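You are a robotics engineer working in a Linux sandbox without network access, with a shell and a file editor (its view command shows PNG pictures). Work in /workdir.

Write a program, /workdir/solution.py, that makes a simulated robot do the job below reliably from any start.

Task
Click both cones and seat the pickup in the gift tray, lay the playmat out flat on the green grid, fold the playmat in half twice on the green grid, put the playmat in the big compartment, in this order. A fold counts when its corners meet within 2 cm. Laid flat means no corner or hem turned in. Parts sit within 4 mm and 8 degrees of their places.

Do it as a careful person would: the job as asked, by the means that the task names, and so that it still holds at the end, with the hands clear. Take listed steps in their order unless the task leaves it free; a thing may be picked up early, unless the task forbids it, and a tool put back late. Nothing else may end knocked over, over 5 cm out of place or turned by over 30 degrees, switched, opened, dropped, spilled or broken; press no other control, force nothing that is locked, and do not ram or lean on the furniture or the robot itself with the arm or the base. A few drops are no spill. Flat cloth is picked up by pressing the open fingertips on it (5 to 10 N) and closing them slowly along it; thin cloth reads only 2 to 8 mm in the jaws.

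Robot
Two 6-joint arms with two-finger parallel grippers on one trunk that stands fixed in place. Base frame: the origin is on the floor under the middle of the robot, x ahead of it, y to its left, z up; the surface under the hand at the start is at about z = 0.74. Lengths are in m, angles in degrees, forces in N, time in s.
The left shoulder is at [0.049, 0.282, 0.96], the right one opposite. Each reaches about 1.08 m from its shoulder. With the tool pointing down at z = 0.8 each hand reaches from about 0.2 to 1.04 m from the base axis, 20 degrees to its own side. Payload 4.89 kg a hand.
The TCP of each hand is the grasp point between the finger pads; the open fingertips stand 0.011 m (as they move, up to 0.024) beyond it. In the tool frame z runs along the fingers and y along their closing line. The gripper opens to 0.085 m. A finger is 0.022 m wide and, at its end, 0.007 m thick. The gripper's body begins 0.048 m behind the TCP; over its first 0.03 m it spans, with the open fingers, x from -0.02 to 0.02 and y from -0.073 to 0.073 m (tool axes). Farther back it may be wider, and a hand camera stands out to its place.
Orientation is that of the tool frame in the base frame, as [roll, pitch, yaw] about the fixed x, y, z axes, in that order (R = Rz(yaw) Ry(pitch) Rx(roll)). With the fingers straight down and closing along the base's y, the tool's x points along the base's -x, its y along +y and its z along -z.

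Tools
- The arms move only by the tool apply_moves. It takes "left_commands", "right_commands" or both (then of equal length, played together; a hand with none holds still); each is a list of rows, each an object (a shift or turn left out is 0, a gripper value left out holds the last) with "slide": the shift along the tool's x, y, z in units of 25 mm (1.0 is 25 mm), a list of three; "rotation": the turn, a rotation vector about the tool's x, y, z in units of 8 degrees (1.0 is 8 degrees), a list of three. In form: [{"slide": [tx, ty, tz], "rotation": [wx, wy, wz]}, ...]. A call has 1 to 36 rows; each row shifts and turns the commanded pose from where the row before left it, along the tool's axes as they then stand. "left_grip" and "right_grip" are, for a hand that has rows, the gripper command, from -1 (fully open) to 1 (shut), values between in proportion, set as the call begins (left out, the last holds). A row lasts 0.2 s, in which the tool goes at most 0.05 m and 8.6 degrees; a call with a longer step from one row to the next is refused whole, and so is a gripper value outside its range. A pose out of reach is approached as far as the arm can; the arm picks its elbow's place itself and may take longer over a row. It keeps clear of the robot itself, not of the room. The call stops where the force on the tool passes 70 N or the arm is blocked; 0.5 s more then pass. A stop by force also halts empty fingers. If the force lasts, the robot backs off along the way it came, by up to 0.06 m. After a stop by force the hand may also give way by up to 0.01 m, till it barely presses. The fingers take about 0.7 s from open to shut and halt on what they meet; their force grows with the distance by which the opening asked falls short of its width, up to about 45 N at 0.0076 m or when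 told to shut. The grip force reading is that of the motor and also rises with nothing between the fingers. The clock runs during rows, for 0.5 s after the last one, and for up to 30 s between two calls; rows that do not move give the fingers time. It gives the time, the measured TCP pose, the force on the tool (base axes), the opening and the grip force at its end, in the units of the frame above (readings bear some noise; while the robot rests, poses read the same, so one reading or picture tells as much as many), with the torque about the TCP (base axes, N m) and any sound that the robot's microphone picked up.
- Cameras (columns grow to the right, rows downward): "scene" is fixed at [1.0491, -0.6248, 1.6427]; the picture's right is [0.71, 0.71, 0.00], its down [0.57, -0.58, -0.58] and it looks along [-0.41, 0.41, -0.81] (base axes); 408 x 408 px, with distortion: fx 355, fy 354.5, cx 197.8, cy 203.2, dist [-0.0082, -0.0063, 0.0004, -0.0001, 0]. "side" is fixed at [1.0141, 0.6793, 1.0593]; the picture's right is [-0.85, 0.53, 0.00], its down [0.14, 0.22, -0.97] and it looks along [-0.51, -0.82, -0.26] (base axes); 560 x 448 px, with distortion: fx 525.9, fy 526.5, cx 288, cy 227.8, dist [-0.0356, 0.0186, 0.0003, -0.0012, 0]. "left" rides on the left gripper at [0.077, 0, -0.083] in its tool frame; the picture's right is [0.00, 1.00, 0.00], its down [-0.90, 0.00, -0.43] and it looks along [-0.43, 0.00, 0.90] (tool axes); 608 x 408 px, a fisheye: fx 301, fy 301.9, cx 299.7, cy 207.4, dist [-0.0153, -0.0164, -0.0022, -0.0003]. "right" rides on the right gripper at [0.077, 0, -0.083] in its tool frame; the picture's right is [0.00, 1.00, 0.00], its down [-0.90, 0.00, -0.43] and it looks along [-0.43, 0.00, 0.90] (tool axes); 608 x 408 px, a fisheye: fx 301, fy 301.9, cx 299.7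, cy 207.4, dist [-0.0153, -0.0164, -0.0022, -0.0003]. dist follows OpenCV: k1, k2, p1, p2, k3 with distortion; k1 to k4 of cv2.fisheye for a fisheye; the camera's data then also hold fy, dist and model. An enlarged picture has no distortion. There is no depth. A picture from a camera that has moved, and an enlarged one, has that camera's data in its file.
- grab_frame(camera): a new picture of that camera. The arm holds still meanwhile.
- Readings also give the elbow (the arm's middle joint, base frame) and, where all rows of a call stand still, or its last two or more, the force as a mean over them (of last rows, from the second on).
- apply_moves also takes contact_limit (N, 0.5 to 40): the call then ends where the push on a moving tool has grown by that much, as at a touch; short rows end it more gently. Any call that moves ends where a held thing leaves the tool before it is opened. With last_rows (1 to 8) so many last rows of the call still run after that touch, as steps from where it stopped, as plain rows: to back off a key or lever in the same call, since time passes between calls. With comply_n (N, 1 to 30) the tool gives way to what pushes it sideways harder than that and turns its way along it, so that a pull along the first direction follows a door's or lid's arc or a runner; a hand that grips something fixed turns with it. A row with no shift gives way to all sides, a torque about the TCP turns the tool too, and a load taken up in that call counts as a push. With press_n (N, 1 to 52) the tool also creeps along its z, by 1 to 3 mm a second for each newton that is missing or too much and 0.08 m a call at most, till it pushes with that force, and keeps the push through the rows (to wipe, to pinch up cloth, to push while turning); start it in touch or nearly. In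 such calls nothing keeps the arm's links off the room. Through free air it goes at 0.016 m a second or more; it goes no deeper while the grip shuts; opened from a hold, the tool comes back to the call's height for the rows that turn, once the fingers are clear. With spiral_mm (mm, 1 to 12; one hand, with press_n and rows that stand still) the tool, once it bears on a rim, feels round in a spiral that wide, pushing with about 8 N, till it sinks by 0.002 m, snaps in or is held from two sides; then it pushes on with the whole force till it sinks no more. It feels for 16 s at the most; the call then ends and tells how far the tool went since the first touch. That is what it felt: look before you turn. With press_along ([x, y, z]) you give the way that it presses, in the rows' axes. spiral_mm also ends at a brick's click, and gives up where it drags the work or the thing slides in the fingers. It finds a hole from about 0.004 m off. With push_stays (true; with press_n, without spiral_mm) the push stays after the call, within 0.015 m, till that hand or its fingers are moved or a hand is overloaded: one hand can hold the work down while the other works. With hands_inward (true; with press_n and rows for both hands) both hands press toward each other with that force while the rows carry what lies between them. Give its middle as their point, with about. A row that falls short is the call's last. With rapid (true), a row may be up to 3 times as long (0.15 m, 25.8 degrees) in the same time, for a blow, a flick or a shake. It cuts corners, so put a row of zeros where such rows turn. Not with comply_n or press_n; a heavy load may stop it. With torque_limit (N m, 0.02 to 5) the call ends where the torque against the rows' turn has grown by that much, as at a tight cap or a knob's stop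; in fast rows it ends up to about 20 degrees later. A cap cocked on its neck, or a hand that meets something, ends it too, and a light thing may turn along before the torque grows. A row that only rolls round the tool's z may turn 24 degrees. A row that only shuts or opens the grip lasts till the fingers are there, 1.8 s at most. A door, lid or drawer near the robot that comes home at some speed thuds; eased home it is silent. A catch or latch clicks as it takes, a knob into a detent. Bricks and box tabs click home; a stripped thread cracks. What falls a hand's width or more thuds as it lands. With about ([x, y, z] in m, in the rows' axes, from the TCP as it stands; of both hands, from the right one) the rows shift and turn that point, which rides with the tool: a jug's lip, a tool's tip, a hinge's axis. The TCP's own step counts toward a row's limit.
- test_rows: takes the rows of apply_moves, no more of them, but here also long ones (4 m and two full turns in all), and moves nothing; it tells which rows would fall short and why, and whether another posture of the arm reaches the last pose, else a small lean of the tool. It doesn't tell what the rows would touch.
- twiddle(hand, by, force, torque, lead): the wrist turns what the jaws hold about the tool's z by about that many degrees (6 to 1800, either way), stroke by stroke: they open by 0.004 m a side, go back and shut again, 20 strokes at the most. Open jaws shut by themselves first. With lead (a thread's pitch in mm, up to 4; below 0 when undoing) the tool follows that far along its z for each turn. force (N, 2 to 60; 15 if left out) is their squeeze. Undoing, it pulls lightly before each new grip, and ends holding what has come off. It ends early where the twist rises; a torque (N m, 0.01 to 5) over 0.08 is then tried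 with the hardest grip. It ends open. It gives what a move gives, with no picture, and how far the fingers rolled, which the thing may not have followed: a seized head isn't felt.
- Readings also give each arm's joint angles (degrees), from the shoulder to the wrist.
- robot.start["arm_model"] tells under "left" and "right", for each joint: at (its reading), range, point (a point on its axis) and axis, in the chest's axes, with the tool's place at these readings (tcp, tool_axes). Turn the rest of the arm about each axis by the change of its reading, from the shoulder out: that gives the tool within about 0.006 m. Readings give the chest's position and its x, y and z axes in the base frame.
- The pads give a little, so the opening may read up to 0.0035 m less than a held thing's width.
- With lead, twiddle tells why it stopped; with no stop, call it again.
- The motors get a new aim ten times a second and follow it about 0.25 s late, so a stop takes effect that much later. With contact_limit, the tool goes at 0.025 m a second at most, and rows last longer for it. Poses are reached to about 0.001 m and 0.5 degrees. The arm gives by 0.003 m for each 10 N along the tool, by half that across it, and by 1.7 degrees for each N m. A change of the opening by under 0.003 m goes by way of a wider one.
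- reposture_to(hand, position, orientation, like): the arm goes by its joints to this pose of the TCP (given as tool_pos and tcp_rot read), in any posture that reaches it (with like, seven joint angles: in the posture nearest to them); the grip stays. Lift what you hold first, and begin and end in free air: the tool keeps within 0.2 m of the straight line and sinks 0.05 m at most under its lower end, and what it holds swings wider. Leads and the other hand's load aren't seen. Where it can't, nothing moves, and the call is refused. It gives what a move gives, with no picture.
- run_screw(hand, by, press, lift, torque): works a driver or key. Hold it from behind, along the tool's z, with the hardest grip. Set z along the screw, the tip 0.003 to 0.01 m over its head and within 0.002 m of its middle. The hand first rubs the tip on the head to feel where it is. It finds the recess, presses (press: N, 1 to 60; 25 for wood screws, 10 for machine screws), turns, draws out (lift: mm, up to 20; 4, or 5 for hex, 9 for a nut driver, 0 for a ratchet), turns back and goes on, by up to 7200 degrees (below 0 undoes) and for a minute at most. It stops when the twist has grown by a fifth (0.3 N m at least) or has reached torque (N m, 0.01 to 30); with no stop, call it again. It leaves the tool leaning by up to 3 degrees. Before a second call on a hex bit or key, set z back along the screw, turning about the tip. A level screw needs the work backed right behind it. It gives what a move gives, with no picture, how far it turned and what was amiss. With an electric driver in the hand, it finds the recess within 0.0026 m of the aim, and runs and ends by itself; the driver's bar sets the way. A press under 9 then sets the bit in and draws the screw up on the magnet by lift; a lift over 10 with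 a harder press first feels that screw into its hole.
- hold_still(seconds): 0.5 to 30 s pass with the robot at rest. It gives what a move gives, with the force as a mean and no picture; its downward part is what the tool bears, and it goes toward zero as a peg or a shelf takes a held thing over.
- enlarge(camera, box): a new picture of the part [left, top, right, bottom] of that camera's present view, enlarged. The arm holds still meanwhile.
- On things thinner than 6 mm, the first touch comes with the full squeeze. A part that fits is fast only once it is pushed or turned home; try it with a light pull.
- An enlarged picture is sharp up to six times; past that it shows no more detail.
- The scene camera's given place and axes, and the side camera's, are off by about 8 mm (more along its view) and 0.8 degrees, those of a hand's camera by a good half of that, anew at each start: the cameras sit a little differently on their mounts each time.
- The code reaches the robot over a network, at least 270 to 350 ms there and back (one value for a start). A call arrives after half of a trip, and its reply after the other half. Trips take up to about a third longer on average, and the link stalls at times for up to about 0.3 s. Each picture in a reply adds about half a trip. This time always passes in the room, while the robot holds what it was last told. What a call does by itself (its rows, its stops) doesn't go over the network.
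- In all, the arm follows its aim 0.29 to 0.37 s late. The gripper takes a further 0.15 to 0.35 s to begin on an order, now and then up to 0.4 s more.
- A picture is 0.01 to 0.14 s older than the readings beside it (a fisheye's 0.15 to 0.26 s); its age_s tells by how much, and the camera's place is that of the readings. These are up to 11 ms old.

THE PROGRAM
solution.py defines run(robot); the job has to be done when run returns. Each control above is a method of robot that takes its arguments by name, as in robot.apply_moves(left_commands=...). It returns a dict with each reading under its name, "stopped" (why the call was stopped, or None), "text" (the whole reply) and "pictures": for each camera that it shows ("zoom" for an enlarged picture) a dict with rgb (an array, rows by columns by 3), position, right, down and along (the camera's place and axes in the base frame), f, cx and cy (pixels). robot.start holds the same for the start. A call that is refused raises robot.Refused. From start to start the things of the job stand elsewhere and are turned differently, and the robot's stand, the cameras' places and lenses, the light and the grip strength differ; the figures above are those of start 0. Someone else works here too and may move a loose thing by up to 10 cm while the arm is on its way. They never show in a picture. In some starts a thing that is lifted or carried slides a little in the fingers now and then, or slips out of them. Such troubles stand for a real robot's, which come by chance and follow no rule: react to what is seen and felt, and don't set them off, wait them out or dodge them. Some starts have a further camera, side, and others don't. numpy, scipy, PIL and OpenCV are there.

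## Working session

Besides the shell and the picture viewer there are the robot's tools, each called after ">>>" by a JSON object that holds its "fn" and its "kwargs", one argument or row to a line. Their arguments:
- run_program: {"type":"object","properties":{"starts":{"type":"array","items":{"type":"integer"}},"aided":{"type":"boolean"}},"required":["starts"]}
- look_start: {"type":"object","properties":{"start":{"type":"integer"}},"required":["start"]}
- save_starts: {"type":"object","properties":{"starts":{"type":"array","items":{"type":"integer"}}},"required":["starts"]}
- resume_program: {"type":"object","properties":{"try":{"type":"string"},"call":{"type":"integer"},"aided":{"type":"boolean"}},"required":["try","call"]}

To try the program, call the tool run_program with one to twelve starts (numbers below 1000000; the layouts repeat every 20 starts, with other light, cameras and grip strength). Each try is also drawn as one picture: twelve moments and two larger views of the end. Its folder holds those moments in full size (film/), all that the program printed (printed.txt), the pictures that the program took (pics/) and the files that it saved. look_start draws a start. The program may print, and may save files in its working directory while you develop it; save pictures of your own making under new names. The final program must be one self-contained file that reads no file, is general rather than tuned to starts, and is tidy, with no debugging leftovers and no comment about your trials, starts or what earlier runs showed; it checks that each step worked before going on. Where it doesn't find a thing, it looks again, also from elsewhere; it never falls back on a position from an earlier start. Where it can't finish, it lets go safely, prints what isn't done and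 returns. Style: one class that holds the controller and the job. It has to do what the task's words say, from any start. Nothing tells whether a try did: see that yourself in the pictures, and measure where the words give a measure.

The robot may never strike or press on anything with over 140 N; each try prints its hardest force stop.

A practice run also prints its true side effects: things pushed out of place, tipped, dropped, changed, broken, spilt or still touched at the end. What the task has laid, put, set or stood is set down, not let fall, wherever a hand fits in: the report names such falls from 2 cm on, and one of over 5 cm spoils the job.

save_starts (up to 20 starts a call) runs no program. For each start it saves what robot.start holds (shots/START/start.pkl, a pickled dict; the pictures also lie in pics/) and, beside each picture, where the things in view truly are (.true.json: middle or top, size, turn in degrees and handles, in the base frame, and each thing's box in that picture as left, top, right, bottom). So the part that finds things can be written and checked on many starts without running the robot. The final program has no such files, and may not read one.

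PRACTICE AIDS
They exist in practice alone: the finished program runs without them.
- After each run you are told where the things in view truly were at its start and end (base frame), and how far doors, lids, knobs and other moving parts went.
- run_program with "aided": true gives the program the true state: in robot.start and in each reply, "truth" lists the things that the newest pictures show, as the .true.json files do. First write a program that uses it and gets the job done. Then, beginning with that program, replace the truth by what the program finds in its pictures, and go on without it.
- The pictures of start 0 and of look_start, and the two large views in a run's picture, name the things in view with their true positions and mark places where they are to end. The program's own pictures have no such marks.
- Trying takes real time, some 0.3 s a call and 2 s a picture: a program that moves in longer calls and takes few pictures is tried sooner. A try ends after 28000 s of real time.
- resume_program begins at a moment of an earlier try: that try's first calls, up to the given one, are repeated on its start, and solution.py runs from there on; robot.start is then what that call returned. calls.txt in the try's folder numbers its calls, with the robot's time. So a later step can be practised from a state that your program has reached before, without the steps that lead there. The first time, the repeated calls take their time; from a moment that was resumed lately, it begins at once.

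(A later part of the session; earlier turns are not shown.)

>>> {"fn": "run_program", "kwargs": {
  "starts": [212,213,214,215,216,217,218,219,220,221,222,223]
}}

```text
start 212: the program ran to its end; ended at 531 s after 260 calls; force stops 0; side effects: none; picture: runs/054_start212/film.png
truly, at the start (base frame, m): gift tray middle [0.577, -0.056, 0.76], turned -171.0 degrees; mini pickup middle [0.403, 0.363, 0.753], turned 52.0 degrees; traffic cone middle [0.502, 0.209, 0.76], turned 74.0 degrees; traffic cone middle [0.377, 0.188, 0.76], turned 119.0 degrees; playmat middle [0.707, 0.317, 0.76], its own corners [[0.652, 0.422, 0.745], [0.64, 0.244, 0.746], [0.762, 0.212, 0.778], [0.781, 0.4, 0.745]], 29% lying open; green grid top [0.55, 0.01, 0.74], turned 90.0 degrees; big compartment top [0.584, -0.094, 0.744], turned -171.0 degrees; toy tray middle [0.522, 0.356, 0.746], turned -96.0 degrees; mat tray middle [0.706, 0.32, 0.757], turned -99.0 degrees; red plug middle [0.495, 0.582, 0.746], turned 0.0 degrees; green plug middle [0.545, 0.607, 0.746], turned 0.0 degrees; supply switch middle [0.691, 0.67, 0.815], turned to -12.0 degrees (shut -12.0, open 12.0); yellow plug middle [0.395, 0.577, 0.746], turned 0.0 degrees; black plug middle [0.445, 0.625, 0.746], turned 0.0 degrees
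truly, at the end (base frame, m): gift tray middle [0.571, -0.055, 0.76], turned -171.0 degrees; mini pickup middle [0.551, 0.057, 0.775], turned -170.0 degrees; traffic cone middle [0.63, 0.071, 0.79], turned 34.0 degrees; traffic cone middle [0.476, 0.045, 0.79], turned 119.0 degrees; playmat middle [0.572, -0.101, 0.749], its own corners [[0.485, -0.027, 0.746], [0.489, -0.033, 0.745], [0.489, -0.03, 0.754], [0.484, -0.034, 0.75]], 27% lying open; green grid top [0.55, 0.01, 0.74], turned 90.0 degrees; big compartment top [0.577, -0.093, 0.744], turned -171.0 degrees; yellow plug middle [0.395, 0.577, 0.746], turned 0.0 degrees; red plug middle [0.495, 0.582, 0.746], turned 0.0 degrees; black plug middle [0.445, 0.625, 0.746], turned 0.0 degrees; green plug middle [0.545, 0.607, 0.746], turned 0.0 degrees; toy tray middle [0.522, 0.356, 0.746], turned -96.0 degrees; supply switch middle [0.691, 0.67, 0.815], turned to -12.0 degrees (shut -12.0, open 12.0); mat tray middle [0.706, 0.32, 0.757], turned -99.0 degrees
truly, parts that move: supply switch turns from -12 (shut) to 12 (open) degrees: -12 at the start, -12 to -12 on the way, -12 at the end

start 213: the program ran to its end; ended at 480 s after 241 calls; force stops 0; side effects: none; picture: runs/054_start213/film.png
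truly, at the start (base frame, m): gift tray middle [0.679, -0.476, 0.76], turned -108.0 degrees; mini pickup middle [0.532, 0.322, 0.753], turned -39.0 degrees; traffic cone middle [0.452, -0.113, 0.76], turned 28.0 degrees; traffic cone middle [0.642, -0.022, 0.76], turned 37.0 degrees; playmat middle [0.749, 0.145, 0.76], its own corners [[0.692, 0.249, 0.745], [0.683, 0.07, 0.746], [0.805, 0.041, 0.778], [0.822, 0.229, 0.745]], 28% lying open; green grid top [0.6, -0.14, 0.74], turned 90.0 degrees; big compartment top [0.715, -0.488, 0.744], turned -108.0 degrees; toy tray middle [0.544, 0.163, 0.746], turned -87.0 degrees; mat tray middle [0.748, 0.148, 0.757], turned -99.0 degrees; red plug middle [0.545, 0.433, 0.746], turned 0.0 degrees; green plug middle [0.595, 0.458, 0.746], turned 0.0 degrees
truly, at the end (base frame, m): gift tray middle [0.681, -0.475, 0.76], turned -108.0 degrees; mini pickup middle [0.574, -0.442, 0.775], turned -107.0 degrees; traffic cone middle [0.549, -0.514, 0.79], turned 67.0 degrees; traffic cone middle [0.597, -0.365, 0.79], turned 37.0 degrees; playmat middle [0.714, -0.482, 0.748], its own corners [[0.82, -0.443, 0.745], [0.812, -0.443, 0.745], [0.815, -0.438, 0.753], [0.812, -0.43, 0.75]], 28% lying open; green grid top [0.6, -0.14, 0.74], turned 90.0 degrees; big compartment top [0.718, -0.487, 0.744], turned -108.0 degrees; yellow plug middle [0.445, 0.428, 0.746], turned 0.0 degrees; black plug middle [0.495, 0.475, 0.746], turned 0.0 degrees; red plug middle [0.545, 0.433, 0.746], turned 0.0 degrees; green plug middle [0.595, 0.458, 0.746], turned 0.0 degrees; supply switch middle [0.74, 0.52, 0.815], turned to -12.0 degrees (shut -12.0, open 12.0)
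truly, parts that move: supply switch turns from -12 (shut) to 12 (open) degrees: -12 at the start, -12 to -12 on the way, -12 at the end

start 214: the program ran to its end; ended at 561 s after 281 calls; force stops 0; side effects: none; picture: runs/054_start214/film.png
truly, at the start (base frame, m): gift tray middle [0.649, -0.231, 0.76], turned 6.0 degrees; mini pickup middle [0.751, 0.162, 0.753], turned 120.0 degrees; traffic cone middle [0.601, 0.501, 0.76], turned 121.0 degrees; traffic cone middle [0.717, -0.009, 0.76], turned -129.0 degrees; playmat middle [0.915, 0.324, 0.76], its own corners [[0.826, 0.402, 0.745], [0.878, 0.231, 0.746], [1.004, 0.245, 0.778], [0.954, 0.428, 0.745]], 29% lying open; green grid top [0.7, 0.01, 0.74], turned 90.0 degrees; big compartment top [0.645, -0.193, 0.744], turned 6.0 degrees; toy tray middle [0.636, 0.254, 0.746], turned -79.0 degrees; yellow plug middle [0.545, 0.577, 0.746], turned 0.0 degrees; red plug middle [0.645, 0.582, 0.746], turned 0.0 degrees; black plug middle [0.595, 0.625, 0.746], turned 0.0 degrees; green plug middle [0.695, 0.607, 0.746], turned 0.0 degrees
truly, at the end (base frame, m): gift tray middle [0.647, -0.227, 0.76], turned 6.0 degrees; mini pickup middle [0.66, -0.338, 0.775], turned 6.0 degrees; traffic cone middle [0.736, -0.332, 0.79], turned 120.0 degrees; traffic cone middle [0.581, -0.348, 0.79], turned -131.0 degrees; playmat middle [0.639, -0.189, 0.748], its own corners [[0.552, -0.116, 0.747], [0.555, -0.122, 0.745], [0.56, -0.114, 0.749], [0.552, -0.118, 0.748]], 28% lying open; green grid top [0.7, 0.01, 0.74], turned 90.0 degrees; big compartment top [0.643, -0.189, 0.744], turned 6.0 degrees; yellow plug middle [0.545, 0.577, 0.746], turned 0.0 degrees; black plug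 middle [0.595, 0.625, 0.746], turned 0.0 degrees; red plug middle [0.645, 0.582, 0.746], turned 0.0 degrees; green plug middle [0.695, 0.607, 0.746], turned 0.0 degrees; toy tray middle [0.636, 0.254, 0.746], turned -79.0 degrees
truly, parts that move: supply switch turns from -12 (shut) to 12 (open) degrees: -12 at the start, -12 to -12 on the way, -12 at the end

start 215: the program ran to its end; ended at 526 s after 255 calls; force stops 0; side effects: none; picture: runs/054_start215/film.png
truly, at the start (base frame, m): gift tray middle [0.613, -0.143, 0.76], turned 7.0 degrees; mini pickup middle [0.613, 0.183, 0.753], turned -71.0 degrees; traffic cone middle [0.5, 0.448, 0.76], turned -36.0 degrees; traffic cone middle [0.489, 0.154, 0.76], turned 127.0 degrees; playmat middle [0.796, 0.361, 0.76], its own corners [[0.702, 0.432, 0.745], [0.767, 0.266, 0.746], [0.891, 0.289, 0.778], [0.828, 0.468, 0.745]], 29% lying open; green grid top [0.65, 0.06, 0.74], turned 90.0 degrees; big compartment top [0.609, -0.105, 0.744], turned 7.0 degrees; toy tray middle [0.61, 0.4, 0.746], turned -90.0 degrees; red plug middle [0.595, 0.632, 0.746], turned 0.0 degrees; yellow plug middle [0.495, 0.627, 0.746], turned 0.0 degrees; mat tray middle [0.794, 0.363, 0.757], turned -74.0 degrees; green plug middle [0.645, 0.657, 0.746], turned 0.0 degrees; black plug middle [0.545, 0.675, 0.746], turned 0.0 degrees
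truly, at the end (base frame, m): gift tray middle [0.614, -0.144, 0.76], turned 7.0 degrees; mini pickup middle [0.627, -0.257, 0.775], turned 6.0 degrees; traffic cone middle [0.705, -0.248, 0.79], turned -38.0 degrees; traffic cone middle [0.55, -0.267, 0.79], turned 129.0 degrees; playmat middle [0.603, -0.11, 0.749], its own corners [[0.515, -0.037, 0.746], [0.521, -0.047, 0.745], [0.521, -0.037, 0.75], [0.519, -0.04, 0.748]], 27% lying open; green grid top [0.65, 0.06, 0.74], turned 90.0 degrees; big compartment top [0.609, -0.106, 0.744], turned 7.0 degrees; yellow plug middle [0.495, 0.627, 0.746], turned 0.0 degrees; black plug middle [0.545, 0.675, 0.746], turned 0.0 degrees; toy tray middle [0.61, 0.4, 0.746], turned -90.0 degrees; red plug middle [0.595, 0.632, 0.746], turned 0.0 degrees; green plug middle [0.645, 0.657, 0.746], turned 0.0 degrees
truly, parts that move: supply switch turns from -12 (shut) to 12 (open) degrees: -12 at the start, -12 to -12 on the way, -12 at the end

start 216: the program ran to its end; ended at 511 s after 244 calls; force stops 0; side effects: none; picture: runs/054_start216/film.png
truly, at the start (base frame, m): gift tray middle [0.657, -0.196, 0.76], turned -171.0 degrees; mini pickup middle [0.496, 0.271, 0.753], turned -15.0 degrees; traffic cone middle [0.673, 0.199, 0.76], turned 109.0 degrees; traffic cone middle [0.483, -0.048, 0.76], turned 108.0 degrees; playmat middle [0.888, 0.286, 0.76], its own corners [[0.792, 0.355, 0.745], [0.861, 0.19, 0.746], [0.984, 0.216, 0.778], [0.918, 0.393, 0.745]], 29% lying open; green grid top [0.65, 0.01, 0.74], turned 90.0 degrees; big compartment top [0.663, -0.234, 0.744], turned -171.0 degrees; toy tray middle [0.628, 0.345, 0.746], turned -81.0 degrees; red plug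 middle [0.595, 0.582, 0.746], turned 0.0 degrees; green plug middle [0.645, 0.607, 0.746], turned 0.0 degrees; mat tray middle [0.886, 0.288, 0.757], turned -73.0 degrees; yellow plug middle [0.495, 0.577, 0.746], turned 0.0 degrees; supply switch middle [0.791, 0.67, 0.815], turned to -12.0 degrees (shut -12.0, open 12.0); black plug middle [0.545, 0.625, 0.746], turned 0.0 degrees
truly, at the end (base frame, m): gift tray middle [0.652, -0.197, 0.76], turned -171.0 degrees; mini pickup middle [0.633, -0.085, 0.775], turned -171.0 degrees; traffic cone middle [0.711, -0.072, 0.79], turned 119.0 degrees; traffic cone middle [0.557, -0.097, 0.79], turned 108.0 degrees; playmat middle [0.654, -0.238, 0.749], its own corners [[0.564, -0.168, 0.747], [0.569, -0.172, 0.745], [0.57, -0.17, 0.75], [0.566, -0.171, 0.748]], 27% lying open; green grid top [0.65, 0.01, 0.74], turned 90.0 degrees; big compartment top [0.658, -0.235, 0.744], turned -171.0 degrees; yellow plug middle [0.495, 0.577, 0.746], turned 0.0 degrees; black plug middle [0.545, 0.625, 0.746], turned 0.0 degrees; red plug middle [0.595, 0.582, 0.746], turned 0.0 degrees; green plug middle [0.645, 0.607, 0.746], turned 0.0 degrees; toy tray middle [0.628, 0.345, 0.746], turned -81.0 degrees
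truly, parts that move: supply switch turns from -12 (shut) to 12 (open) degrees: -12 at the start, -12 to -12 on the way, -12 at the end

start 217: the program ran to its end; ended at 518 s after 243 calls; force stops 0; side effects: none; picture: runs/054_start217/film.png
truly, at the start (base frame, m): gift tray middle [0.789, -0.392, 0.76], turned -103.0 degrees; mini pickup middle [0.568, 0.279, 0.753], turned 76.0 degrees; traffic cone middle [0.578, 0.053, 0.76], turned 8.0 degrees; traffic cone middle [0.692, 0.123, 0.76], turned 58.0 degrees; playmat middle [0.853, 0.224, 0.76], its own corners [[0.76, 0.297, 0.745], [0.822, 0.129, 0.746], [0.946, 0.15, 0.778], [0.887, 0.33, 0.745]], 28% lying open; green grid top [0.7, -0.04, 0.74], turned 90.0 degrees; big compartment top [0.827, -0.401, 0.744], turned -103.0 degrees; toy tray middle [0.67, 0.307, 0.746], turned -91.0 degrees; mat tray middle [0.851, 0.226, 0.757], turned -75.0 degrees; red plug middle [0.645, 0.533, 0.746], turned 0.0 degrees; yellow plug middle [0.545, 0.528, 0.746], turned 0.0 degrees; green plug middle [0.695, 0.558, 0.746], turned 0.0 degrees
truly, at the end (base frame, m): gift tray middle [0.785, -0.394, 0.76], turned -102.0 degrees; mini pickup middle [0.674, -0.37, 0.775], turned -102.0 degrees; traffic cone middle [0.658, -0.447, 0.79], turned 10.0 degrees; traffic cone middle [0.69, -0.294, 0.79], turned 58.0 degrees; playmat middle [0.823, -0.399, 0.749], its own corners [[0.923, -0.347, 0.747], [0.914, -0.348, 0.745], [0.918, -0.346, 0.75], [0.917, -0.343, 0.748]], 27% lying open; green grid top [0.7, -0.04, 0.74], turned 90.0 degrees; big compartment top [0.823, -0.401, 0.744], turned -102.0 degrees; yellow plug middle [0.545, 0.528, 0.746], turned 0.0 degrees; black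 plug middle [0.595, 0.575, 0.746], turned 0.0 degrees; red plug middle [0.645, 0.533, 0.746], turned 0.0 degrees; green plug middle [0.695, 0.558, 0.746], turned 0.0 degrees; toy tray middle [0.67, 0.307, 0.746], turned -91.0 degrees
truly, parts that move: supply switch turns from -12 (shut) to 12 (open) degrees: -12 at the start, -12 to -12 on the way, -12 at the end

start 218: the program ran to its end; ended at 992 s after 458 calls; force stops 0; side effects: none; picture: runs/054_start218/film.png
truly, at the start (base frame, m): gift tray middle [0.571, -0.51, 0.76], turned -77.0 degrees; mini pickup middle [0.542, -0.018, 0.753], turned -29.0 degrees; traffic cone middle [0.418, -0.051, 0.76], turned -96.0 degrees; traffic cone middle [0.475, 0.314, 0.764], turned -24.0 degrees; playmat middle [0.719, 0.188, 0.76], its own corners [[0.628, 0.263, 0.745], [0.687, 0.094, 0.746], [0.811, 0.113, 0.778], [0.755, 0.294, 0.745]], 29% lying open; green grid top [0.55, -0.09, 0.74], turned 90.0 degrees; big compartment top [0.608, -0.501, 0.744], turned -77.0 degrees; toy tray middle [0.498, 0.282, 0.746], turned -74.0 degrees; mat tray middle [0.717, 0.191, 0.757], turned -76.0 degrees; red plug middle [0.495, 0.483, 0.746], turned 0.0 degrees; yellow plug middle [0.395, 0.478, 0.746], turned 0.0 degrees; green plug middle [0.545, 0.508, 0.746], turned 0.0 degrees
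truly, at the end (base frame, m): gift tray middle [0.57, -0.51, 0.76], turned -77.0 degrees; mini pickup middle [0.459, -0.537, 0.775], turned -77.0 degrees; traffic cone middle [0.477, -0.612, 0.79], turned -97.0 degrees; traffic cone middle [0.441, -0.46, 0.79], turned 30.0 degrees; playmat middle [0.492, -0.098, 0.744], its own corners [[0.353, -0.285, 0.746], [0.352, -0.014, 0.752], [0.628, -0.007, 0.748], [0.62, -0.245, 0.741]], 80% lying open; green grid top [0.55, -0.09, 0.74], turned 90.0 degrees; big compartment top [0.608, -0.501, 0.744], turned -77.0 degrees; black plug middle [0.445, 0.525, 0.746], turned 0.0 degrees; yellow plug middle [0.395, 0.478, 0.746], turned 0.0 degrees; red plug middle [0.495, 0.483, 0.746], turned 0.0 degrees; green plug middle [0.545, 0.508, 0.746], turned 0.0 degrees; supply switch middle [0.69, 0.57, 0.815], turned to -12.0 degrees (shut -12.0, open 12.0); toy tray middle [0.498, 0.282, 0.746], turned -74.0 degrees
truly, parts that move: supply switch turns from -12 (shut) to 12 (open) degrees: -12 at the start, -12 to -12 on the way, -12 at the end

start 219: the program ran to its end; ended at 625 s after 294 calls; force stops 0; side effects: none; picture: runs/054_start219/film.png
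truly, at the start (base frame, m): gift tray middle [0.73, -0.485, 0.76], turned -173.0 degrees; mini pickup middle [0.669, 0.293, 0.757], turned -96.0 degrees; traffic cone middle [0.67, 0.211, 0.764], turned -77.0 degrees; traffic cone middle [0.578, 0.063, 0.76], turned -94.0 degrees; playmat middle [0.887, 0.205, 0.76], its own corners [[0.864, 0.32, 0.745], [0.802, 0.153, 0.746], [0.91, 0.088, 0.778], [0.982, 0.264, 0.745]], 29% lying open; green grid top [0.7, -0.09, 0.74], turned 90.0 degrees; big compartment top [0.734, -0.523, 0.744], turned -173.0 degrees; toy tray middle [0.673, 0.295, 0.746], turned -80.0 degrees; yellow plug middle [0.545, 0.477, 0.746], turned 0.0 degrees; red plug middle [0.645, 0.482, 0.746], turned 0.0 degrees; black plug middle [0.595, 0.525, 0.746], turned 0.0 degrees; green plug middle [0.695, 0.507, 0.746], turned 0.0 degrees; mat tray middle [0.887, 0.208, 0.757], turned -116.0 degrees
truly, at the end (base frame, m): gift tray middle [0.729, -0.485, 0.76], turned -173.0 degrees; mini pickup middle [0.715, -0.372, 0.775], turned -173.0 degrees; traffic cone middle [0.638, -0.381, 0.79], turned -78.0 degrees; traffic cone middle [0.793, -0.362, 0.79], turned -94.0 degrees; playmat middle [0.731, -0.522, 0.749], its own corners [[0.643, -0.447, 0.745], [0.663, -0.467, 0.745], [0.655, -0.448, 0.755], [0.647, -0.451, 0.749]], 27% lying open; green grid top [0.7, -0.09, 0.74], turned 90.0 degrees; big compartment top [0.734, -0.523, 0.744], turned -173.0 degrees; yellow plug middle [0.545, 0.477, 0.746], turned 0.0 degrees; black plug middle [0.595, 0.525, 0.746], turned 0.0 degrees; red plug middle [0.645, 0.482, 0.746], turned 0.0 degrees; green plug middle [0.695, 0.507, 0.746], turned 0.0 degrees; toy tray middle [0.673, 0.295, 0.746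], turned -80.0 degrees
truly, parts that move: supply switch turns from -12 (shut) to 12 (open) degrees: -12 at the start, -12 to -12 on the way, -12 at the end

start 220: the program ran to its end; ended at 1179 s after 549 calls; force stops 0; side effects: none; picture: runs/054_start220/film.png
truly, at the start (base frame, m): gift tray middle [0.636, -0.456, 0.76], turned -161.0 degrees; mini pickup middle [0.458, 0.245, 0.753], turned -110.0 degrees; traffic cone middle [0.635, -0.048, 0.76], turned 138.0 degrees; traffic cone middle [0.498, 0.142, 0.76], turned -7.0 degrees; playmat middle [0.842, 0.239, 0.76], its own corners [[0.79, 0.345, 0.745], [0.774, 0.167, 0.746], [0.895, 0.133, 0.778], [0.919, 0.32, 0.745]], 29% lying open; green grid top [0.6, -0.09, 0.74], turned 90.0 degrees; big compartment top [0.648, -0.493, 0.744], turned -161.0 degrees; toy tray middle [0.559, 0.29, 0.746], turned -81.0 degrees; supply switch middle [0.741, 0.57, 0.815], turned to -12.0 degrees (shut -12.0, open 12.0); mat tray middle [0.842, 0.242, 0.757], turned -101.0 degrees; green plug middle [0.595, 0.507, 0.746], turned 0.0 degrees; red plug middle [0.545, 0.482, 0.746], turned 0.0 degrees; black plug middle [0.495, 0.525, 0.746], turned 0.0 degrees; yellow plug middle [0.445, 0.477, 0.746], turned 0.0 degrees
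truly, at the end (base frame, m): gift tray middle [0.635, -0.449, 0.76], turned -161.0 degrees; mini pickup middle [0.597, -0.341, 0.775], turned -161.0 degrees; traffic cone middle [0.525, -0.367, 0.79], turned 137.0 degrees; traffic cone middle [0.672, -0.316, 0.79], turned -9.0 degrees; playmat middle [0.649, -0.483, 0.751], its own corners [[0.538, -0.442, 0.748], [0.553, -0.437, 0.748], [0.559, -0.431, 0.745], [0.561, -0.424, 0.746]], 26% lying open; green grid top [0.6, -0.09, 0.74], turned 90.0 degrees; big compartment top [0.648, -0.486, 0.744], turned -161.0 degrees; yellow plug middle [0.445, 0.477, 0.746], turned 0.0 degrees; black plug middle [0.495, 0.525, 0.746], turned 0.0 degrees; red plug middle [0.545, 0.482, 0.746], turned 0.0 degrees; green plug middle [0.595, 0.507, 0.746], turned 0.0 degrees; toy tray middle [0.559, 0.29, 0.746], turned -81.0 degrees; supply switch middle [0.741, 0.57, 0.815], turned to -12.0 degrees (shut -12.0, open 12.0)
truly, parts that move: supply switch turns from -12 (shut) to 12 (open) degrees: -12 at the start, -12 to -12 on the way, -12 at the end

start 221: the program ran to its end; ended at 504 s after 238 calls; force stops 0; side effects: none; picture: runs/054_start221/film.png
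truly, at the start (base frame, m): gift tray middle [0.74, -0.462, 0.76], turned -163.0 degrees; mini pickup middle [0.562, 0.309, 0.753], turned 61.0 degrees; traffic cone middle [0.689, -0.042, 0.76], turned -100.0 degrees; traffic cone middle [0.58, 0.043, 0.76], turned -3.0 degrees; playmat middle [0.843, 0.22, 0.76], its own corners [[0.8, 0.329, 0.745], [0.768, 0.154, 0.746], [0.886, 0.109, 0.778], [0.926, 0.294, 0.745]], 29% lying open; green grid top [0.7, -0.09, 0.74], turned 90.0 degrees; big compartment top [0.751, -0.499, 0.744], turned -163.0 degrees; toy tray middle [0.662, 0.254, 0.746], turned -88.0 degrees; mat tray middle [0.842, 0.223, 0.757], turned -106.0 degrees; red plug middle [0.645, 0.482, 0.746], turned 0.0 degrees; yellow plug middle [0.545, 0.477, 0.746], turned 0.0 degrees; green plug middle [0.695, 0.507, 0.746], turned 0.0 degrees; black plug middle [0.595, 0.525, 0.746], turned 0.0 degrees; supply switch middle [0.841, 0.57, 0.815], turned to -12.0 degrees (shut -12.0, open 12.0)
truly, at the end (base frame, m): gift tray middle [0.736, -0.461, 0.76], turned -163.0 degrees; mini pickup middle [0.704, -0.353, 0.775], turned -163.0 degrees; traffic cone middle [0.628, -0.375, 0.79], turned -101.0 degrees; traffic cone middle [0.777, -0.329, 0.79], turned -3.0 degrees; playmat middle [0.74, -0.501, 0.749], its own corners [[0.642, -0.446, 0.746], [0.646, -0.451, 0.745], [0.646, -0.443, 0.751], [0.642, -0.448, 0.748]], 28% lying open; green grid top [0.7, -0.09, 0.74], turned 90.0 degrees; big compartment top [0.748, -0.498, 0.744], turned -163.0 degrees; yellow plug middle [0.545, 0.477, 0.746], turned 0.0 degrees; black plug middle [0.595, 0.525, 0.746], turned 0.0 degrees; red plug middle [0.645, 0.482, 0.746], turned 0.0 degrees; green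 plug middle [0.695, 0.507, 0.746], turned 0.0 degrees; toy tray middle [0.662, 0.254, 0.746], turned -88.0 degrees
truly, parts that move: supply switch turns from -12 (shut) to 12 (open) degrees: -12 at the start, -12 to -12 on the way, -12 at the end

start 222: the program ran to its end; ended at 495 s after 237 calls; force stops 0; side effects: none; picture: runs/054_start222/film.png
truly, at the start (base frame, m): gift tray middle [0.625, -0.431, 0.76], turned -109.0 degrees; mini pickup middle [0.469, 0.164, 0.753], turned -56.0 degrees; traffic cone middle [0.464, 0.363, 0.76], turned -154.0 degrees; traffic cone middle [0.427, -0.097, 0.76], turned -95.0 degrees; playmat middle [0.832, 0.215, 0.76], its own corners [[0.763, 0.311, 0.745], [0.776, 0.133, 0.746], [0.902, 0.119, 0.778], [0.894, 0.308, 0.745]], 29% lying open; green grid top [0.6, -0.09, 0.74], turned 90.0 degrees; big compartment top [0.661, -0.443, 0.744], turned -109.0 degrees; toy tray middle [0.565, 0.162, 0.746], turned -90.0 degrees; mat tray middle [0.831, 0.218, 0.757], turned -91.0 degrees; red plug middle [0.545, 0.483, 0.746], turned 0.0 degrees; green plug middle [0.595, 0.508, 0.746], turned 0.0 degrees; supply switch middle [0.74, 0.57, 0.815], turned to -12.0 degrees (shut -12.0, open 12.0); yellow plug middle [0.445, 0.478, 0.746], turned 0.0 degrees; black plug middle [0.495, 0.525, 0.746], turned 0.0 degrees
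truly, at the end (base frame, m): gift tray middle [0.626, -0.432, 0.76], turned -108.0 degrees; mini pickup middle [0.518, -0.396, 0.775], turned -109.0 degrees; traffic cone middle [0.542, -0.322, 0.79], turned -154.0 degrees; traffic cone middle [0.493, -0.47, 0.79], turned -95.0 degrees; playmat middle [0.659, -0.441, 0.75], its own corners [[0.757, -0.391, 0.747], [0.753, -0.393, 0.745], [0.758, -0.398, 0.75], [0.757, -0.39, 0.748]], 27% lying open; green grid top [0.6, -0.09, 0.74], turned 90.0 degrees; big compartment top [0.662, -0.444, 0.744], turned -108.0 degrees; yellow plug middle [0.445, 0.478, 0.746], turned 0.0 degrees; black plug middle [0.495, 0.525, 0.746], turned 0.0 degrees; red plug middle [0.545, 0.483, 0.746], turned 0.0 degrees; green plug middle [0.595, 0.508, 0.746], turned 0.0 degrees; supply switch middle [0.74, 0.57, 0.815], turned to -12.0 degrees (shut -12.0, open 12.0)
truly, parts that move: supply switch turns from -12 (shut) to 12 (open) degrees: -12 at the start, -12 to -12 on the way, -12 at the end

start 223: the program ran to its end; ended at 561 s after 270 calls; force stops 0; side effects: none; picture: runs/054_start223/film.png
truly, at the start (base frame, m): gift tray middle [0.718, -0.3, 0.76], turned 165.0 degrees; mini pickup middle [0.546, 0.255, 0.753], turned -139.0 degrees; traffic cone middle [0.531, -0.047, 0.76], turned 118.0 degrees; traffic cone middle [0.669, 0.029, 0.76], turned -146.0 degrees; playmat middle [0.834, 0.337, 0.76], its own corners [[0.755, 0.424, 0.745], [0.788, 0.248, 0.746], [0.914, 0.249, 0.778], [0.885, 0.436, 0.745]], 29% lying open; green grid top [0.7, 0.01, 0.74], turned 90.0 degrees; big compartment top [0.708, -0.337, 0.744], turned 165.0 degrees; toy tray middle [0.642, 0.395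, 0.746], turned -89.0 degrees; yellow plug middle [0.545, 0.577, 0.746], turned 0.0 degrees; red plug middle [0.645, 0.582, 0.746], turned 0.0 degrees; mat tray middle [0.832, 0.339, 0.757], turned -85.0 degrees; black plug middle [0.595, 0.625, 0.746], turned 0.0 degrees; green plug middle [0.695, 0.607, 0.746], turned 0.0 degrees
truly, at the end (base frame, m): gift tray middle [0.716, -0.308, 0.76], turned 165.0 degrees; mini pickup middle [0.746, -0.2, 0.775], turned 165.0 degrees; traffic cone middle [0.821, -0.219, 0.79], turned -173.0 degrees; traffic cone middle [0.67, -0.178, 0.79], turned -161.0 degrees; playmat middle [0.699, -0.352, 0.751], its own corners [[0.642, -0.254, 0.745], [0.642, -0.26, 0.745], [0.644, -0.259, 0.75], [0.637, -0.26, 0.75]], 27% lying open; green grid top [0.7, 0.01, 0.74], turned 90.0 degrees; big compartment top [0.706, -0.346, 0.744], turned 165.0 degrees; yellow plug middle [0.545, 0.577, 0.746], turned 0.0 degrees; black plug middle [0.595, 0.625, 0.746], turned 0.0 degrees; red plug middle [0.645, 0.582, 0.746], turned 0.0 degrees; toy tray middle [0.642, 0.395, 0.746], turned -89.0 degrees; green plug middle [0.695, 0.607, 0.746], turned 0.0 degrees
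truly, parts that move: supply switch turns from -12 (shut) to 12 (open) degrees: -12 at the start, -12 to -12 on the way, -12 at the end
```

```bash
cd /workdir && for s in 218 219 220; do echo "=== $s"; grep -E "packed|Not done|SLIP|START OVER|LAY DOWN|spread plan|lopsided|folded|stowed [0-9]|PROBLEM" runs/054_start$s/log.txt | cut -c1-260; ls runs/054_start$s | tr '\n' ' '; done
```

```text
=== 218
161.8 spread plan 0.34 31 0 (np.False_, -0.011, np.float64(204.45818445965512)) {-1: array([ 0.644, -0.085]), 1: array([0.578, 0.024])}
182.2 spread plan 0.26 30 0 (np.False_, -0.011, np.float64(125.40342888345262)) {-1: array([ 0.692, -0.146]), 1: array([0.577, 0.038])}
199.8 spread plan 0.24 29 0 (np.False_, -0.011, np.float64(126.20403278860266)) {-1: array([ 0.699, -0.147]), 1: array([0.587, 0.041])}
373.2 lopsided {-1: np.float64(-0.0020000000000000018), 1: np.float64(0.0050000000000000044)} [0.0024, 0.0023]
396.5 folded [[0.302, 0.174], [0.294, 0.176]] [0.06  0.062] [0.182 0.313]
473.1 folded [[0.158, 0.177], [0.14, 0.171]] [0.024 0.059] [0.164 0.182]
574.4 START OVER
609.3 LAY DOWN None [0.0851, 0.0034]
628.8 spread plan 1.3 58 0 (np.False_, -0.011, np.float64(197.4507522956229)) {-1: array([ 0.529, -0.13 ]), 1: array([ 0.417, -0.092])}
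650.8 spread plan 1.48 57 0 (np.False_, -0.011, np.float64(116.49749957782564)) {-1: array([ 0.614, -0.168]), 1: array([ 0.399, -0.074])}
699.5 spread plan 1.98 -137 -180 (np.False_, -0.011, np.float64(110.25452744762768)) {-1: array([ 0.537, -0.129]), 1: array([ 0.669, -0.264])}
717.0 spread plan 2.11 -136 -180 (np.False_, -0.011, np.float64(94.09680955193406)) {-1: array([ 0.51 , -0.115]), 1: array([ 0.657, -0.267])}
737.3 LAY DOWN None [0.004, 0.0]
743.9 spread plan 2.75 -5 0 (np.False_, -0.011, np.float64(161.14661868449102)) {-1: array([ 0.599, -0.289]), 1: array([0.624, 0.013])}
763.8 LAY DOWN None [0.0055, 0.0001]
771.8 spread plan 2.42 -138 -180 (np.False_, -0.011, np.float64(117.76854824442862)) {-1: array([ 0.507, -0.112]), 1: array([ 0.661, -0.267])}
788.3 spread plan 2.41 -140 -180 (np.False_, -0.011, np.float64(119.1582859297298)) {-1: array([ 0.482, -0.109]), 1: array([ 0.639, -0.278])}
806.4 spread plan 2.12 -140 -180 (np.False_, -0.011, np.float64(123.7222758988296)) {-1: array([ 0.459, -0.102]), 1: array([ 0.626, -0.281])}
821.2 LAY DOWN None [0.0063, 0.0]
828.6 spread plan 3.16 -140 -180 (np.False_, -0.011, np.float64(118.4561693447504)) {-1: array([ 0.466, -0.104]), 1: array([ 0.621, -0.275])}
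845.1 spread plan 2.66 -140 -180 (np.False_, -0.011, np.float64(121.17745634280215)) {-1: array([ 0.454, -0.105]), 1: array([ 0.613, -0.281])}
858.2 SLIP stopped in row 1 (right hand): the held thing left the tool; the commanded pose is now the measured one
862.9 LAY DOWN None [0.0075, 0.0001]
870.3 spread plan 2.21 -138 -180 (np.False_, -0.011, np.float64(110.08040875237583)) {-1: array([ 0.458, -0.107]), 1: array([ 0.623, -0.277])}
884.9 LAY DOWN None [0.0041, 0.0002]
892.3 spread plan 3.13 -4 0 (np.False_, -0.011, np.float64(177.46333435970925)) {-1: array([ 0.563, -0.287]), 1: array([0.591, 0.   ])}
938.5 spread plan 0.71 -146 -180 (np.False_, -0.011, np.float64(105.96460433975935)) {-1: array([ 0.462, -0.073]), 1: array([ 0.591, -0.269])}
986.5 spread plan 0.37 1 0 (np.False_, -0.011, np.float64(178.05972461043606)) {-1: array([ 0.591, -0.224]), 1: array([0.587, 0.005])}
986.5 PROBLEM Traceback (most recent call last):
Not done: folding and stowing the playmat, the last check of the parts (the playmat could not be laid flat).
calls.txt film film.png log.txt p001.pkl p002.pkl p003.pkl p004.pkl p005.pkl p006.pkl p007.pkl p008.pkl p009.pkl p010.pkl p011.pkl p012.pkl p013.pkl p014.pkl p015.pkl p016.pkl p017.pkl p018.pkl p019.pkl p020.pkl p021.pkl p022.pkl p023.pkl p024.pkl p025.pkl p026.pkl p027.pkl p028.pkl p029.pkl p030.pkl p031.pkl p032.pkl p033.pkl p034.pkl p035.pkl p036.pkl p037.pkl p038.pkl p039.pkl p040.pkl p041.pkl p042.pkl p043.pkl p044.pkl p045.pkl p046.pkl p047.pkl p048.pkl p049.pkl p050.pkl p051.pkl p052.pkl p053.pkl p054.pkl p055.pkl p056.pkl p057.pkl p058.pkl p059.pkl p060.pkl p061.pkl p062.pkl p063.pkl p064.pkl p065.pkl p066.pkl p067.pkl p068.pkl p069.pkl p070.pkl p071.pkl p072.pkl p073.pkl p074.pkl p075.pkl p076.pkl p077.pkl p078.pkl p079.pkl p080.pkl p081.pkl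 p082.pkl p083.pkl p084.pkl p085.pkl p086.pkl p087.pkl p088.pkl p089.pkl p090.pkl p091.pkl p092.pkl p093.pkl p094.pkl p095.pkl p096.pkl p097.pkl p098.pkl p099.pkl p100.pkl p101.pkl p102.pkl p103.pkl p104.pkl p105.pkl p106.pkl p107.pkl p108.pkl pics printed.txt solution.py state_flat.pkl state_fold1.pkl state_fold2.pkl state_scan.pkl state_scan1.pkl state_scan10.pkl state_scan11.pkl state_scan12.pkl state_scan13.pkl state_scan14.pkl state_scan15.pkl state_scan16.pkl state_scan17.pkl state_scan18.pkl state_scan19.pkl state_scan2.pkl state_scan20.pkl state_scan21.pkl state_scan22.pkl state_scan23.pkl state_scan3.pkl state_scan4.pkl state_scan5.pkl state_scan6.pkl state_scan7.pkl state_scan8.pkl state_scan9.pkl state_stowed.pkl state_twisted.pkl x_01_scan1.png x_02_scan1.png x_03_scan1.png x_04_scan1.png x_05_scan1.png x_06_scan1.png x_07_scan1.png x_08_scan1.png x_09_scan1.png x_10_scan1.png x_11_scan2.png x_12_scan2.png x_13_scan2.png x_14_mid0.png x_15_mid0.png x_16_scan4.png x_17_scan4.png x_18_scan4.png x_21_scan1.png x_22_scan1.png x_23_scan1.png x_24_scan1.png x_25_scan1.png x_26_scan1.png x_27_scan1.png x_28_scan1.png x_29_scan1.png x_30_scan1.png x_31_scan1.png x_32_scan1.png x_33_scan1.png x_34_scan1.png === 219
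37.3 SLIP stopped in row 12 (right hand): the held thing left the tool; the commanded pose is now the measured one
226.0 spread plan 0.49 30 0 (np.False_, -0.011, np.float64(206.99219582684918)) {-1: array([ 0.796, -0.076]), 1: array([0.737, 0.028])}
245.9 spread plan 0.4 28 0 (np.False_, -0.011, np.float64(121.69640950133268)) {-1: array([ 0.859, -0.17 ]), 1: array([0.747, 0.045])}
385.4 lopsided {-1: np.float64(0.0), 1: np.float64(0.010000000000000009)} [0.0022, 0.0023]
414.3 folded [[0.295, 0.175], [0.298, 0.178]] [0.061 0.066] [0.185 0.308]
506.5 folded [[0.146, 0.177], [0.147, 0.175]] [0.023 0.067] [0.155 0.184]
608.7 stowed 3057 [0.152 0.178] -0.021
The gift set is packed.
calls.txt film film.png log.txt p001.pkl p002.pkl p003.pkl p004.pkl p005.pkl p006.pkl p007.pkl p008.pkl p009.pkl p010.pkl p011.pkl p012.pkl p013.pkl p014.pkl p015.pkl p016.pkl p017.pkl p018.pkl p019.pkl p020.pkl p021.pkl p022.pkl p023.pkl p024.pkl p025.pkl p026.pkl p027.pkl p028.pkl p029.pkl p030.pkl p031.pkl p032.pkl p033.pkl p034.pkl p035.pkl p036.pkl p037.pkl p038.pkl p039.pkl p040.pkl p041.pkl p042.pkl p043.pkl p044.pkl p045.pkl p046.pkl p047.pkl p048.pkl p049.pkl p050.pkl p051.pkl p052.pkl p053.pkl p054.pkl p055.pkl p056.pkl p057.pkl p058.pkl p059.pkl p060.pkl p061.pkl p062.pkl p063.pkl p064.pkl p065.pkl p066.pkl p067.pkl p068.pkl p069.pkl p070.pkl p071.pkl p072.pkl p073.pkl p074.pkl p075.pkl p076.pkl p077.pkl p078.pkl p079.pkl p080.pkl p081.pkl p082.pkl p083.pkl pics printed.txt solution.py state_flat.pkl state_fold1.pkl state_fold2.pkl state_scan.pkl state_scan1.pkl state_scan2.pkl state_scan3.pkl state_scan4.pkl state_scan5.pkl state_scan6.pkl state_stowed.pkl state_twisted.pkl x_01_scan1.png x_02_scan1.png x_03_scan1.png x_04_scan1.png x_05_scan1.png x_06_scan1.png x_07_scan1.png x_08_scan2.png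 x_09_scan2.png x_10_scan2.png x_11_scan2.png x_12_mid0.png x_13_mid0.png x_14_scan4.png x_15_scan4.png x_16_scan4.png === 220
177.3 spread plan 0.2 22 0 (np.False_, -0.011, np.float64(134.51716206747534)) {-1: array([ 0.702, -0.119]), 1: array([0.646, 0.019])}
195.5 spread plan 0.1 21 0 (np.False_, -0.011, np.float64(138.80792594103931)) {-1: array([ 0.742, -0.195]), 1: array([0.657, 0.031])}
283.6 lopsided {-1: np.float64(-0.0040000000000000036), 1: np.float64(0.006000000000000005)} [0.0026, 0.0021]
310.1 folded [[0.302, 0.173], [0.295, 0.176]] [0.059 0.063] [0.18  0.312]
384.8 folded [[0.151, 0.176], [0.14, 0.171]] [0.024 0.061] [0.157 0.181]
484.9 stowed 2718 [0.152 0.159] -0.023
484.9 START OVER
520.1 LAY DOWN None [0.085, 0.0019]
538.5 spread plan 3.36 -43 0 (np.False_, -0.011, np.float64(172.84459416160144)) {-1: array([ 0.586, -0.173]), 1: array([ 0.683, -0.106])}
557.0 spread plan 2.63 -56 0 (np.False_, -0.011, np.float64(34.938869586688554)) {-1: array([ 0.57 , -0.226]), 1: array([ 0.708, -0.131])}
574.6 spread plan 2.31 -253 -360 (np.False_, -0.011, np.float64(38.23612149739773)) {-1: array([ 0.707, -0.117]), 1: array([ 0.498, -0.187])}
579.1 LAY DOWN None [0.044, 0.0445]
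584.9 spread plan 2.6 -254 -180 (np.False_, -0.011, np.float64(42.30232813790309)) {-1: array([ 0.707, -0.122]), 1: array([ 0.499, -0.187])}
603.9 spread plan 1.94 -253 -180 (np.False_, -0.011, np.float64(27.74915417606573)) {-1: array([ 0.711, -0.103]), 1: array([ 0.476, -0.183])}
651.8 spread plan 0.9 10 0 (np.False_, -0.011, np.float64(161.52553661747018)) {-1: array([ 0.591, -0.147]), 1: array([0.558, 0.045])}
668.3 spread plan 0.74 9 0 (np.False_, -0.011, np.float64(160.32160656165803)) {-1: array([ 0.601, -0.173]), 1: array([0.568, 0.037])}
684.5 spread plan 0.99 8 0 (np.False_, -0.011, np.float64(162.35970508755898)) {-1: array([ 0.611, -0.179]), 1: array([0.578, 0.036])}
733.6 spread plan 0.35 -176 -180 (np.False_, -0.011, np.float64(170.85164351181385)) {-1: array([ 0.516, -0.038]), 1: array([ 0.53 , -0.261])}
753.1 SLIP stopped in row 2 (left hand): the held thing left the tool; the commanded pose is now the measured one
782.0 spread plan 0.51 -259 -360 (np.False_, -0.011, np.float64(21.292300558574425)) {-1: array([0.618, 0.   ]), 1: array([ 0.426, -0.037])}
801.1 spread plan 0.5 -261 -360 (np.False_, -0.011, np.float64(19.950660368932716)) {-1: array([0.663, 0.017]), 1: array([ 0.426, -0.021])}
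937.6 lopsided {-1: np.float64(-0.0010000000000000009), 1: np.float64(0.0040000000000000036)} [0.0024, 0.0024]
960.5 folded [[0.292, 0.173], [0.296, 0.173]] [0.063 0.057] [0.184 0.31 ]
1049.9 folded [[0.147, 0.176], [0.137, 0.177]] [0.027 0.063] [0.154 0.182]
1150.6 stowed 3004 [0.163 0.165] -0.025
The gift set is packed.
calls.txt film film.png log.txt p001.pkl p002.pkl p003.pkl p004.pkl p005.pkl p006.pkl p007.pkl p008.pkl p009.pkl p010.pkl p011.pkl p012.pkl p013.pkl p014.pkl p015.pkl p016.pkl p017.pkl p018.pkl p019.pkl p020.pkl p021.pkl p022.pkl p023.pkl p024.pkl p025.pkl p026.pkl p027.pkl p028.pkl p029.pkl p030.pkl p031.pkl p032.pkl p033.pkl p034.pkl p035.pkl p036.pkl p037.pkl p038.pkl p039.pkl p040.pkl p041.pkl p042.pkl p043.pkl p044.pkl p045.pkl p046.pkl p047.pkl p048.pkl p049.pkl p050.pkl p051.pkl p052.pkl p053.pkl p054.pkl p055.pkl p056.pkl p057.pkl p058.pkl p059.pkl p060.pkl p061.pkl p062.pkl p063.pkl p064.pkl p065.pkl p066.pkl p067.pkl p068.pkl p069.pkl p070.pkl p071.pkl p072.pkl p073.pkl p074.pkl p075.pkl p076.pkl p077.pkl p078.pkl p079.pkl p080.pkl p081.pkl p082.pkl p083.pkl p084.pkl p085.pkl p086.pkl p087.pkl p088.pkl p089.pkl p090.pkl p091.pkl p092.pkl p093.pkl p094.pkl p095.pkl p096.pkl p097.pkl p098.pkl p099.pkl p100.pkl p101.pkl p102.pkl p103.pkl p104.pkl p105.pkl p106.pkl p107.pkl p108.pkl p109.pkl p110.pkl p111.pkl p112.pkl p113.pkl p114.pkl p115.pkl p116.pkl p117.pkl p118.pkl p119.pkl p120.pkl p121.pkl p122.pkl p123.pkl p124.pkl p125.pkl p126.pkl p127.pkl p128.pkl p129.pkl pics printed.txt solution.py state_flat.pkl state_flat1.pkl state_fold1.pkl state_fold11.pkl state_fold2.pkl state_fold21.pkl state_scan.pkl state_scan1.pkl state_scan10.pkl state_scan11.pkl state_scan12.pkl state_scan13.pkl state_scan14.pkl state_scan15.pkl state_scan16.pkl state_scan17.pkl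 state_scan18.pkl state_scan19.pkl state_scan2.pkl state_scan3.pkl state_scan4.pkl state_scan5.pkl state_scan6.pkl state_scan7.pkl state_scan8.pkl state_scan9.pkl state_stowed.pkl state_stowed1.pkl state_twisted.pkl state_twisted1.pkl x_01_scan1.png x_02_scan1.png x_03_scan1.png x_04_scan1.png x_05_scan2.png x_06_scan2.png x_07_scan2.png x_08_mid0.png x_09_mid0.png x_10_scan4.png x_11_scan4.png x_12_scan4.png x_15_scan1.png x_16_scan1.png x_17_scan1.png x_18_scan1.png x_19_scan1.png x_20_scan1.png x_21_scan1.png x_22_scan1.png x_23_scan1.png x_24_scan1.png x_25_scan1.png x_26_scan1.png x_27_scan1.png x_28_scan1.png x_29_scan1.png x_30_scan1.png x_31_scan2.png x_32_scan2.png x_33_scan2.png x_34_scan2.png x_35_mid0.png x_36_mid0.png x_37_scan4.png x_38_scan4.png x_39_scan4.png 
```

```bash
cd /workdir && wc -l src/*.py && cat src/g_job.py && cat dev/e44.py
```

```text
   346 src/a_head.py
   250 src/b_motion.py
   229 src/c_survey.py
   389 src/d_parts.py
   128 src/e_matview.py
   632 src/f_mat.py
    80 src/g_job.py
     4 src/z_run.py
  2058 total

    # ------------------------------------------------------------ the gift tray

    def slide_tray(self, by):
        """Clamps a wall of the big compartment and slides the gift tray over the table."""
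        hand = 'right'
        walls = [((0, (TRAY[1] - TRAY_WALL) / 2), 0), *[((side * (TRAY[0] - TRAY_WALL) / 2, COMPARTMENT_Y), 90) for side in (1, -1)]]
        for _ in range(3):
            local, turn = min(walls, key=lambda wall: abs(wrap(self.tray[2] + wall[1], 180)) + 100 * self.in_tray(wall[0])[1])
            goal = pose(self.in_tray(local), TABLE + 0.018 + SHUT_TIP, wrap(self.tray[2] + turn, 180))
            self.hover(hand, goal, goal[3], TABLE + 0.085, 0.03)
            self.go(hand, goal, contact_limit=4, settle=1)
            if not self.reading['stopped']:
                self.rest([hand], grip=0)
                self.say('wall', hand)
                if self.holds([hand]):
                    before = self.measured(hand)
                    self.go(hand, before + np.r_[by, 0, 0, 0, 0], speed=0.1, settle=2)
                    self.say('slid', hand)
                    moved = (self.measured(hand) - before)[:2]
                    self.tray[:2] += moved
                    by = by - moved
                    if norm(by) < 0.01:
                        self.let_go(hand, 0.025)
                        return
            self.let_go(hand, 0.03)
            self.renew_tray(hand)
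        raise RuntimeError('the gift tray could not be slid')

    # ------------------------------------------------------------------ the job

    def pack_mat(self):
        """Lays the mat flat, folds it twice and stows it, starting over where that fails; the gift tray makes room meanwhile."""
        overlap = rectangle(self.tray, TRAY)[:, 1].max() - (self.grid[1] - GRID[1] / 2)
        aside = np.array([0, -overlap - 0.015]) if overlap > 0.015 else None
        if aside is not None:
            self.slide_tray(aside)
        try:
            self.note_clutter()
            self.fetch_mat()
            for _ in range(3):
                doubled = self.fold_once()
                quartered = doubled and self.fold_again(doubled)
                if quartered and self.stow(quartered):
                    return
                self.log('START OVER')
            raise RuntimeError('the playmat could not be folded and stowed')
        finally:
            self.free_hands()
            if aside is not None:
                self.slide_tray(-aside)

    def check_parts(self):
        """Looks whether the cones and the pickup are still in their places."""
        for kind, x in SLOTS:
            hand = self.nearer_hand(self.slot(x))
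            require(any(self.is_seated(hand, kind, x) for _ in range(2)), f'the {kind} is no longer seen in its place')

    def free_hands(self):
        """Sets down whatever a hand still holds."""
        for hand in HANDS:
            if self.width(hand) < 0.07 and self.reading[hand + '_grip_force'] > 3:
                self.feel_down(hand, max(self.aim[hand][2] - TABLE - SHUT_TIP - 0.003, 0))
                self.let_go(hand, min(self.width(hand) + 0.025, OPEN))

    def do_job(self):
        """Does the steps in their order, and leaves the hands empty and clear."""
        steps = [('clicking the cones and seating the pickup', self.pack_parts),
                 ('folding and stowing the playmat', self.pack_mat),
                 ('the last check of the parts', self.check_parts)]
        try:
            while steps:
                steps[0][1]()
                steps.pop(0)
            print('The gift set is packed.')
        except Exception as problem:
            self.log('PROBLEM', _tb.format_exc())
            print(f"Not done: {', '.join(name for name, _ in steps)} ({problem}).")
            self.free_hands()
        self.move({hand: self.route(hand, self.parking(hand)) for hand in HANDS}, grips=dict.fromkeys(HANDS, OPEN))
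PEEK = False
@logged
def run(robot):
    GiftSetPacker(robot).do_job()
```

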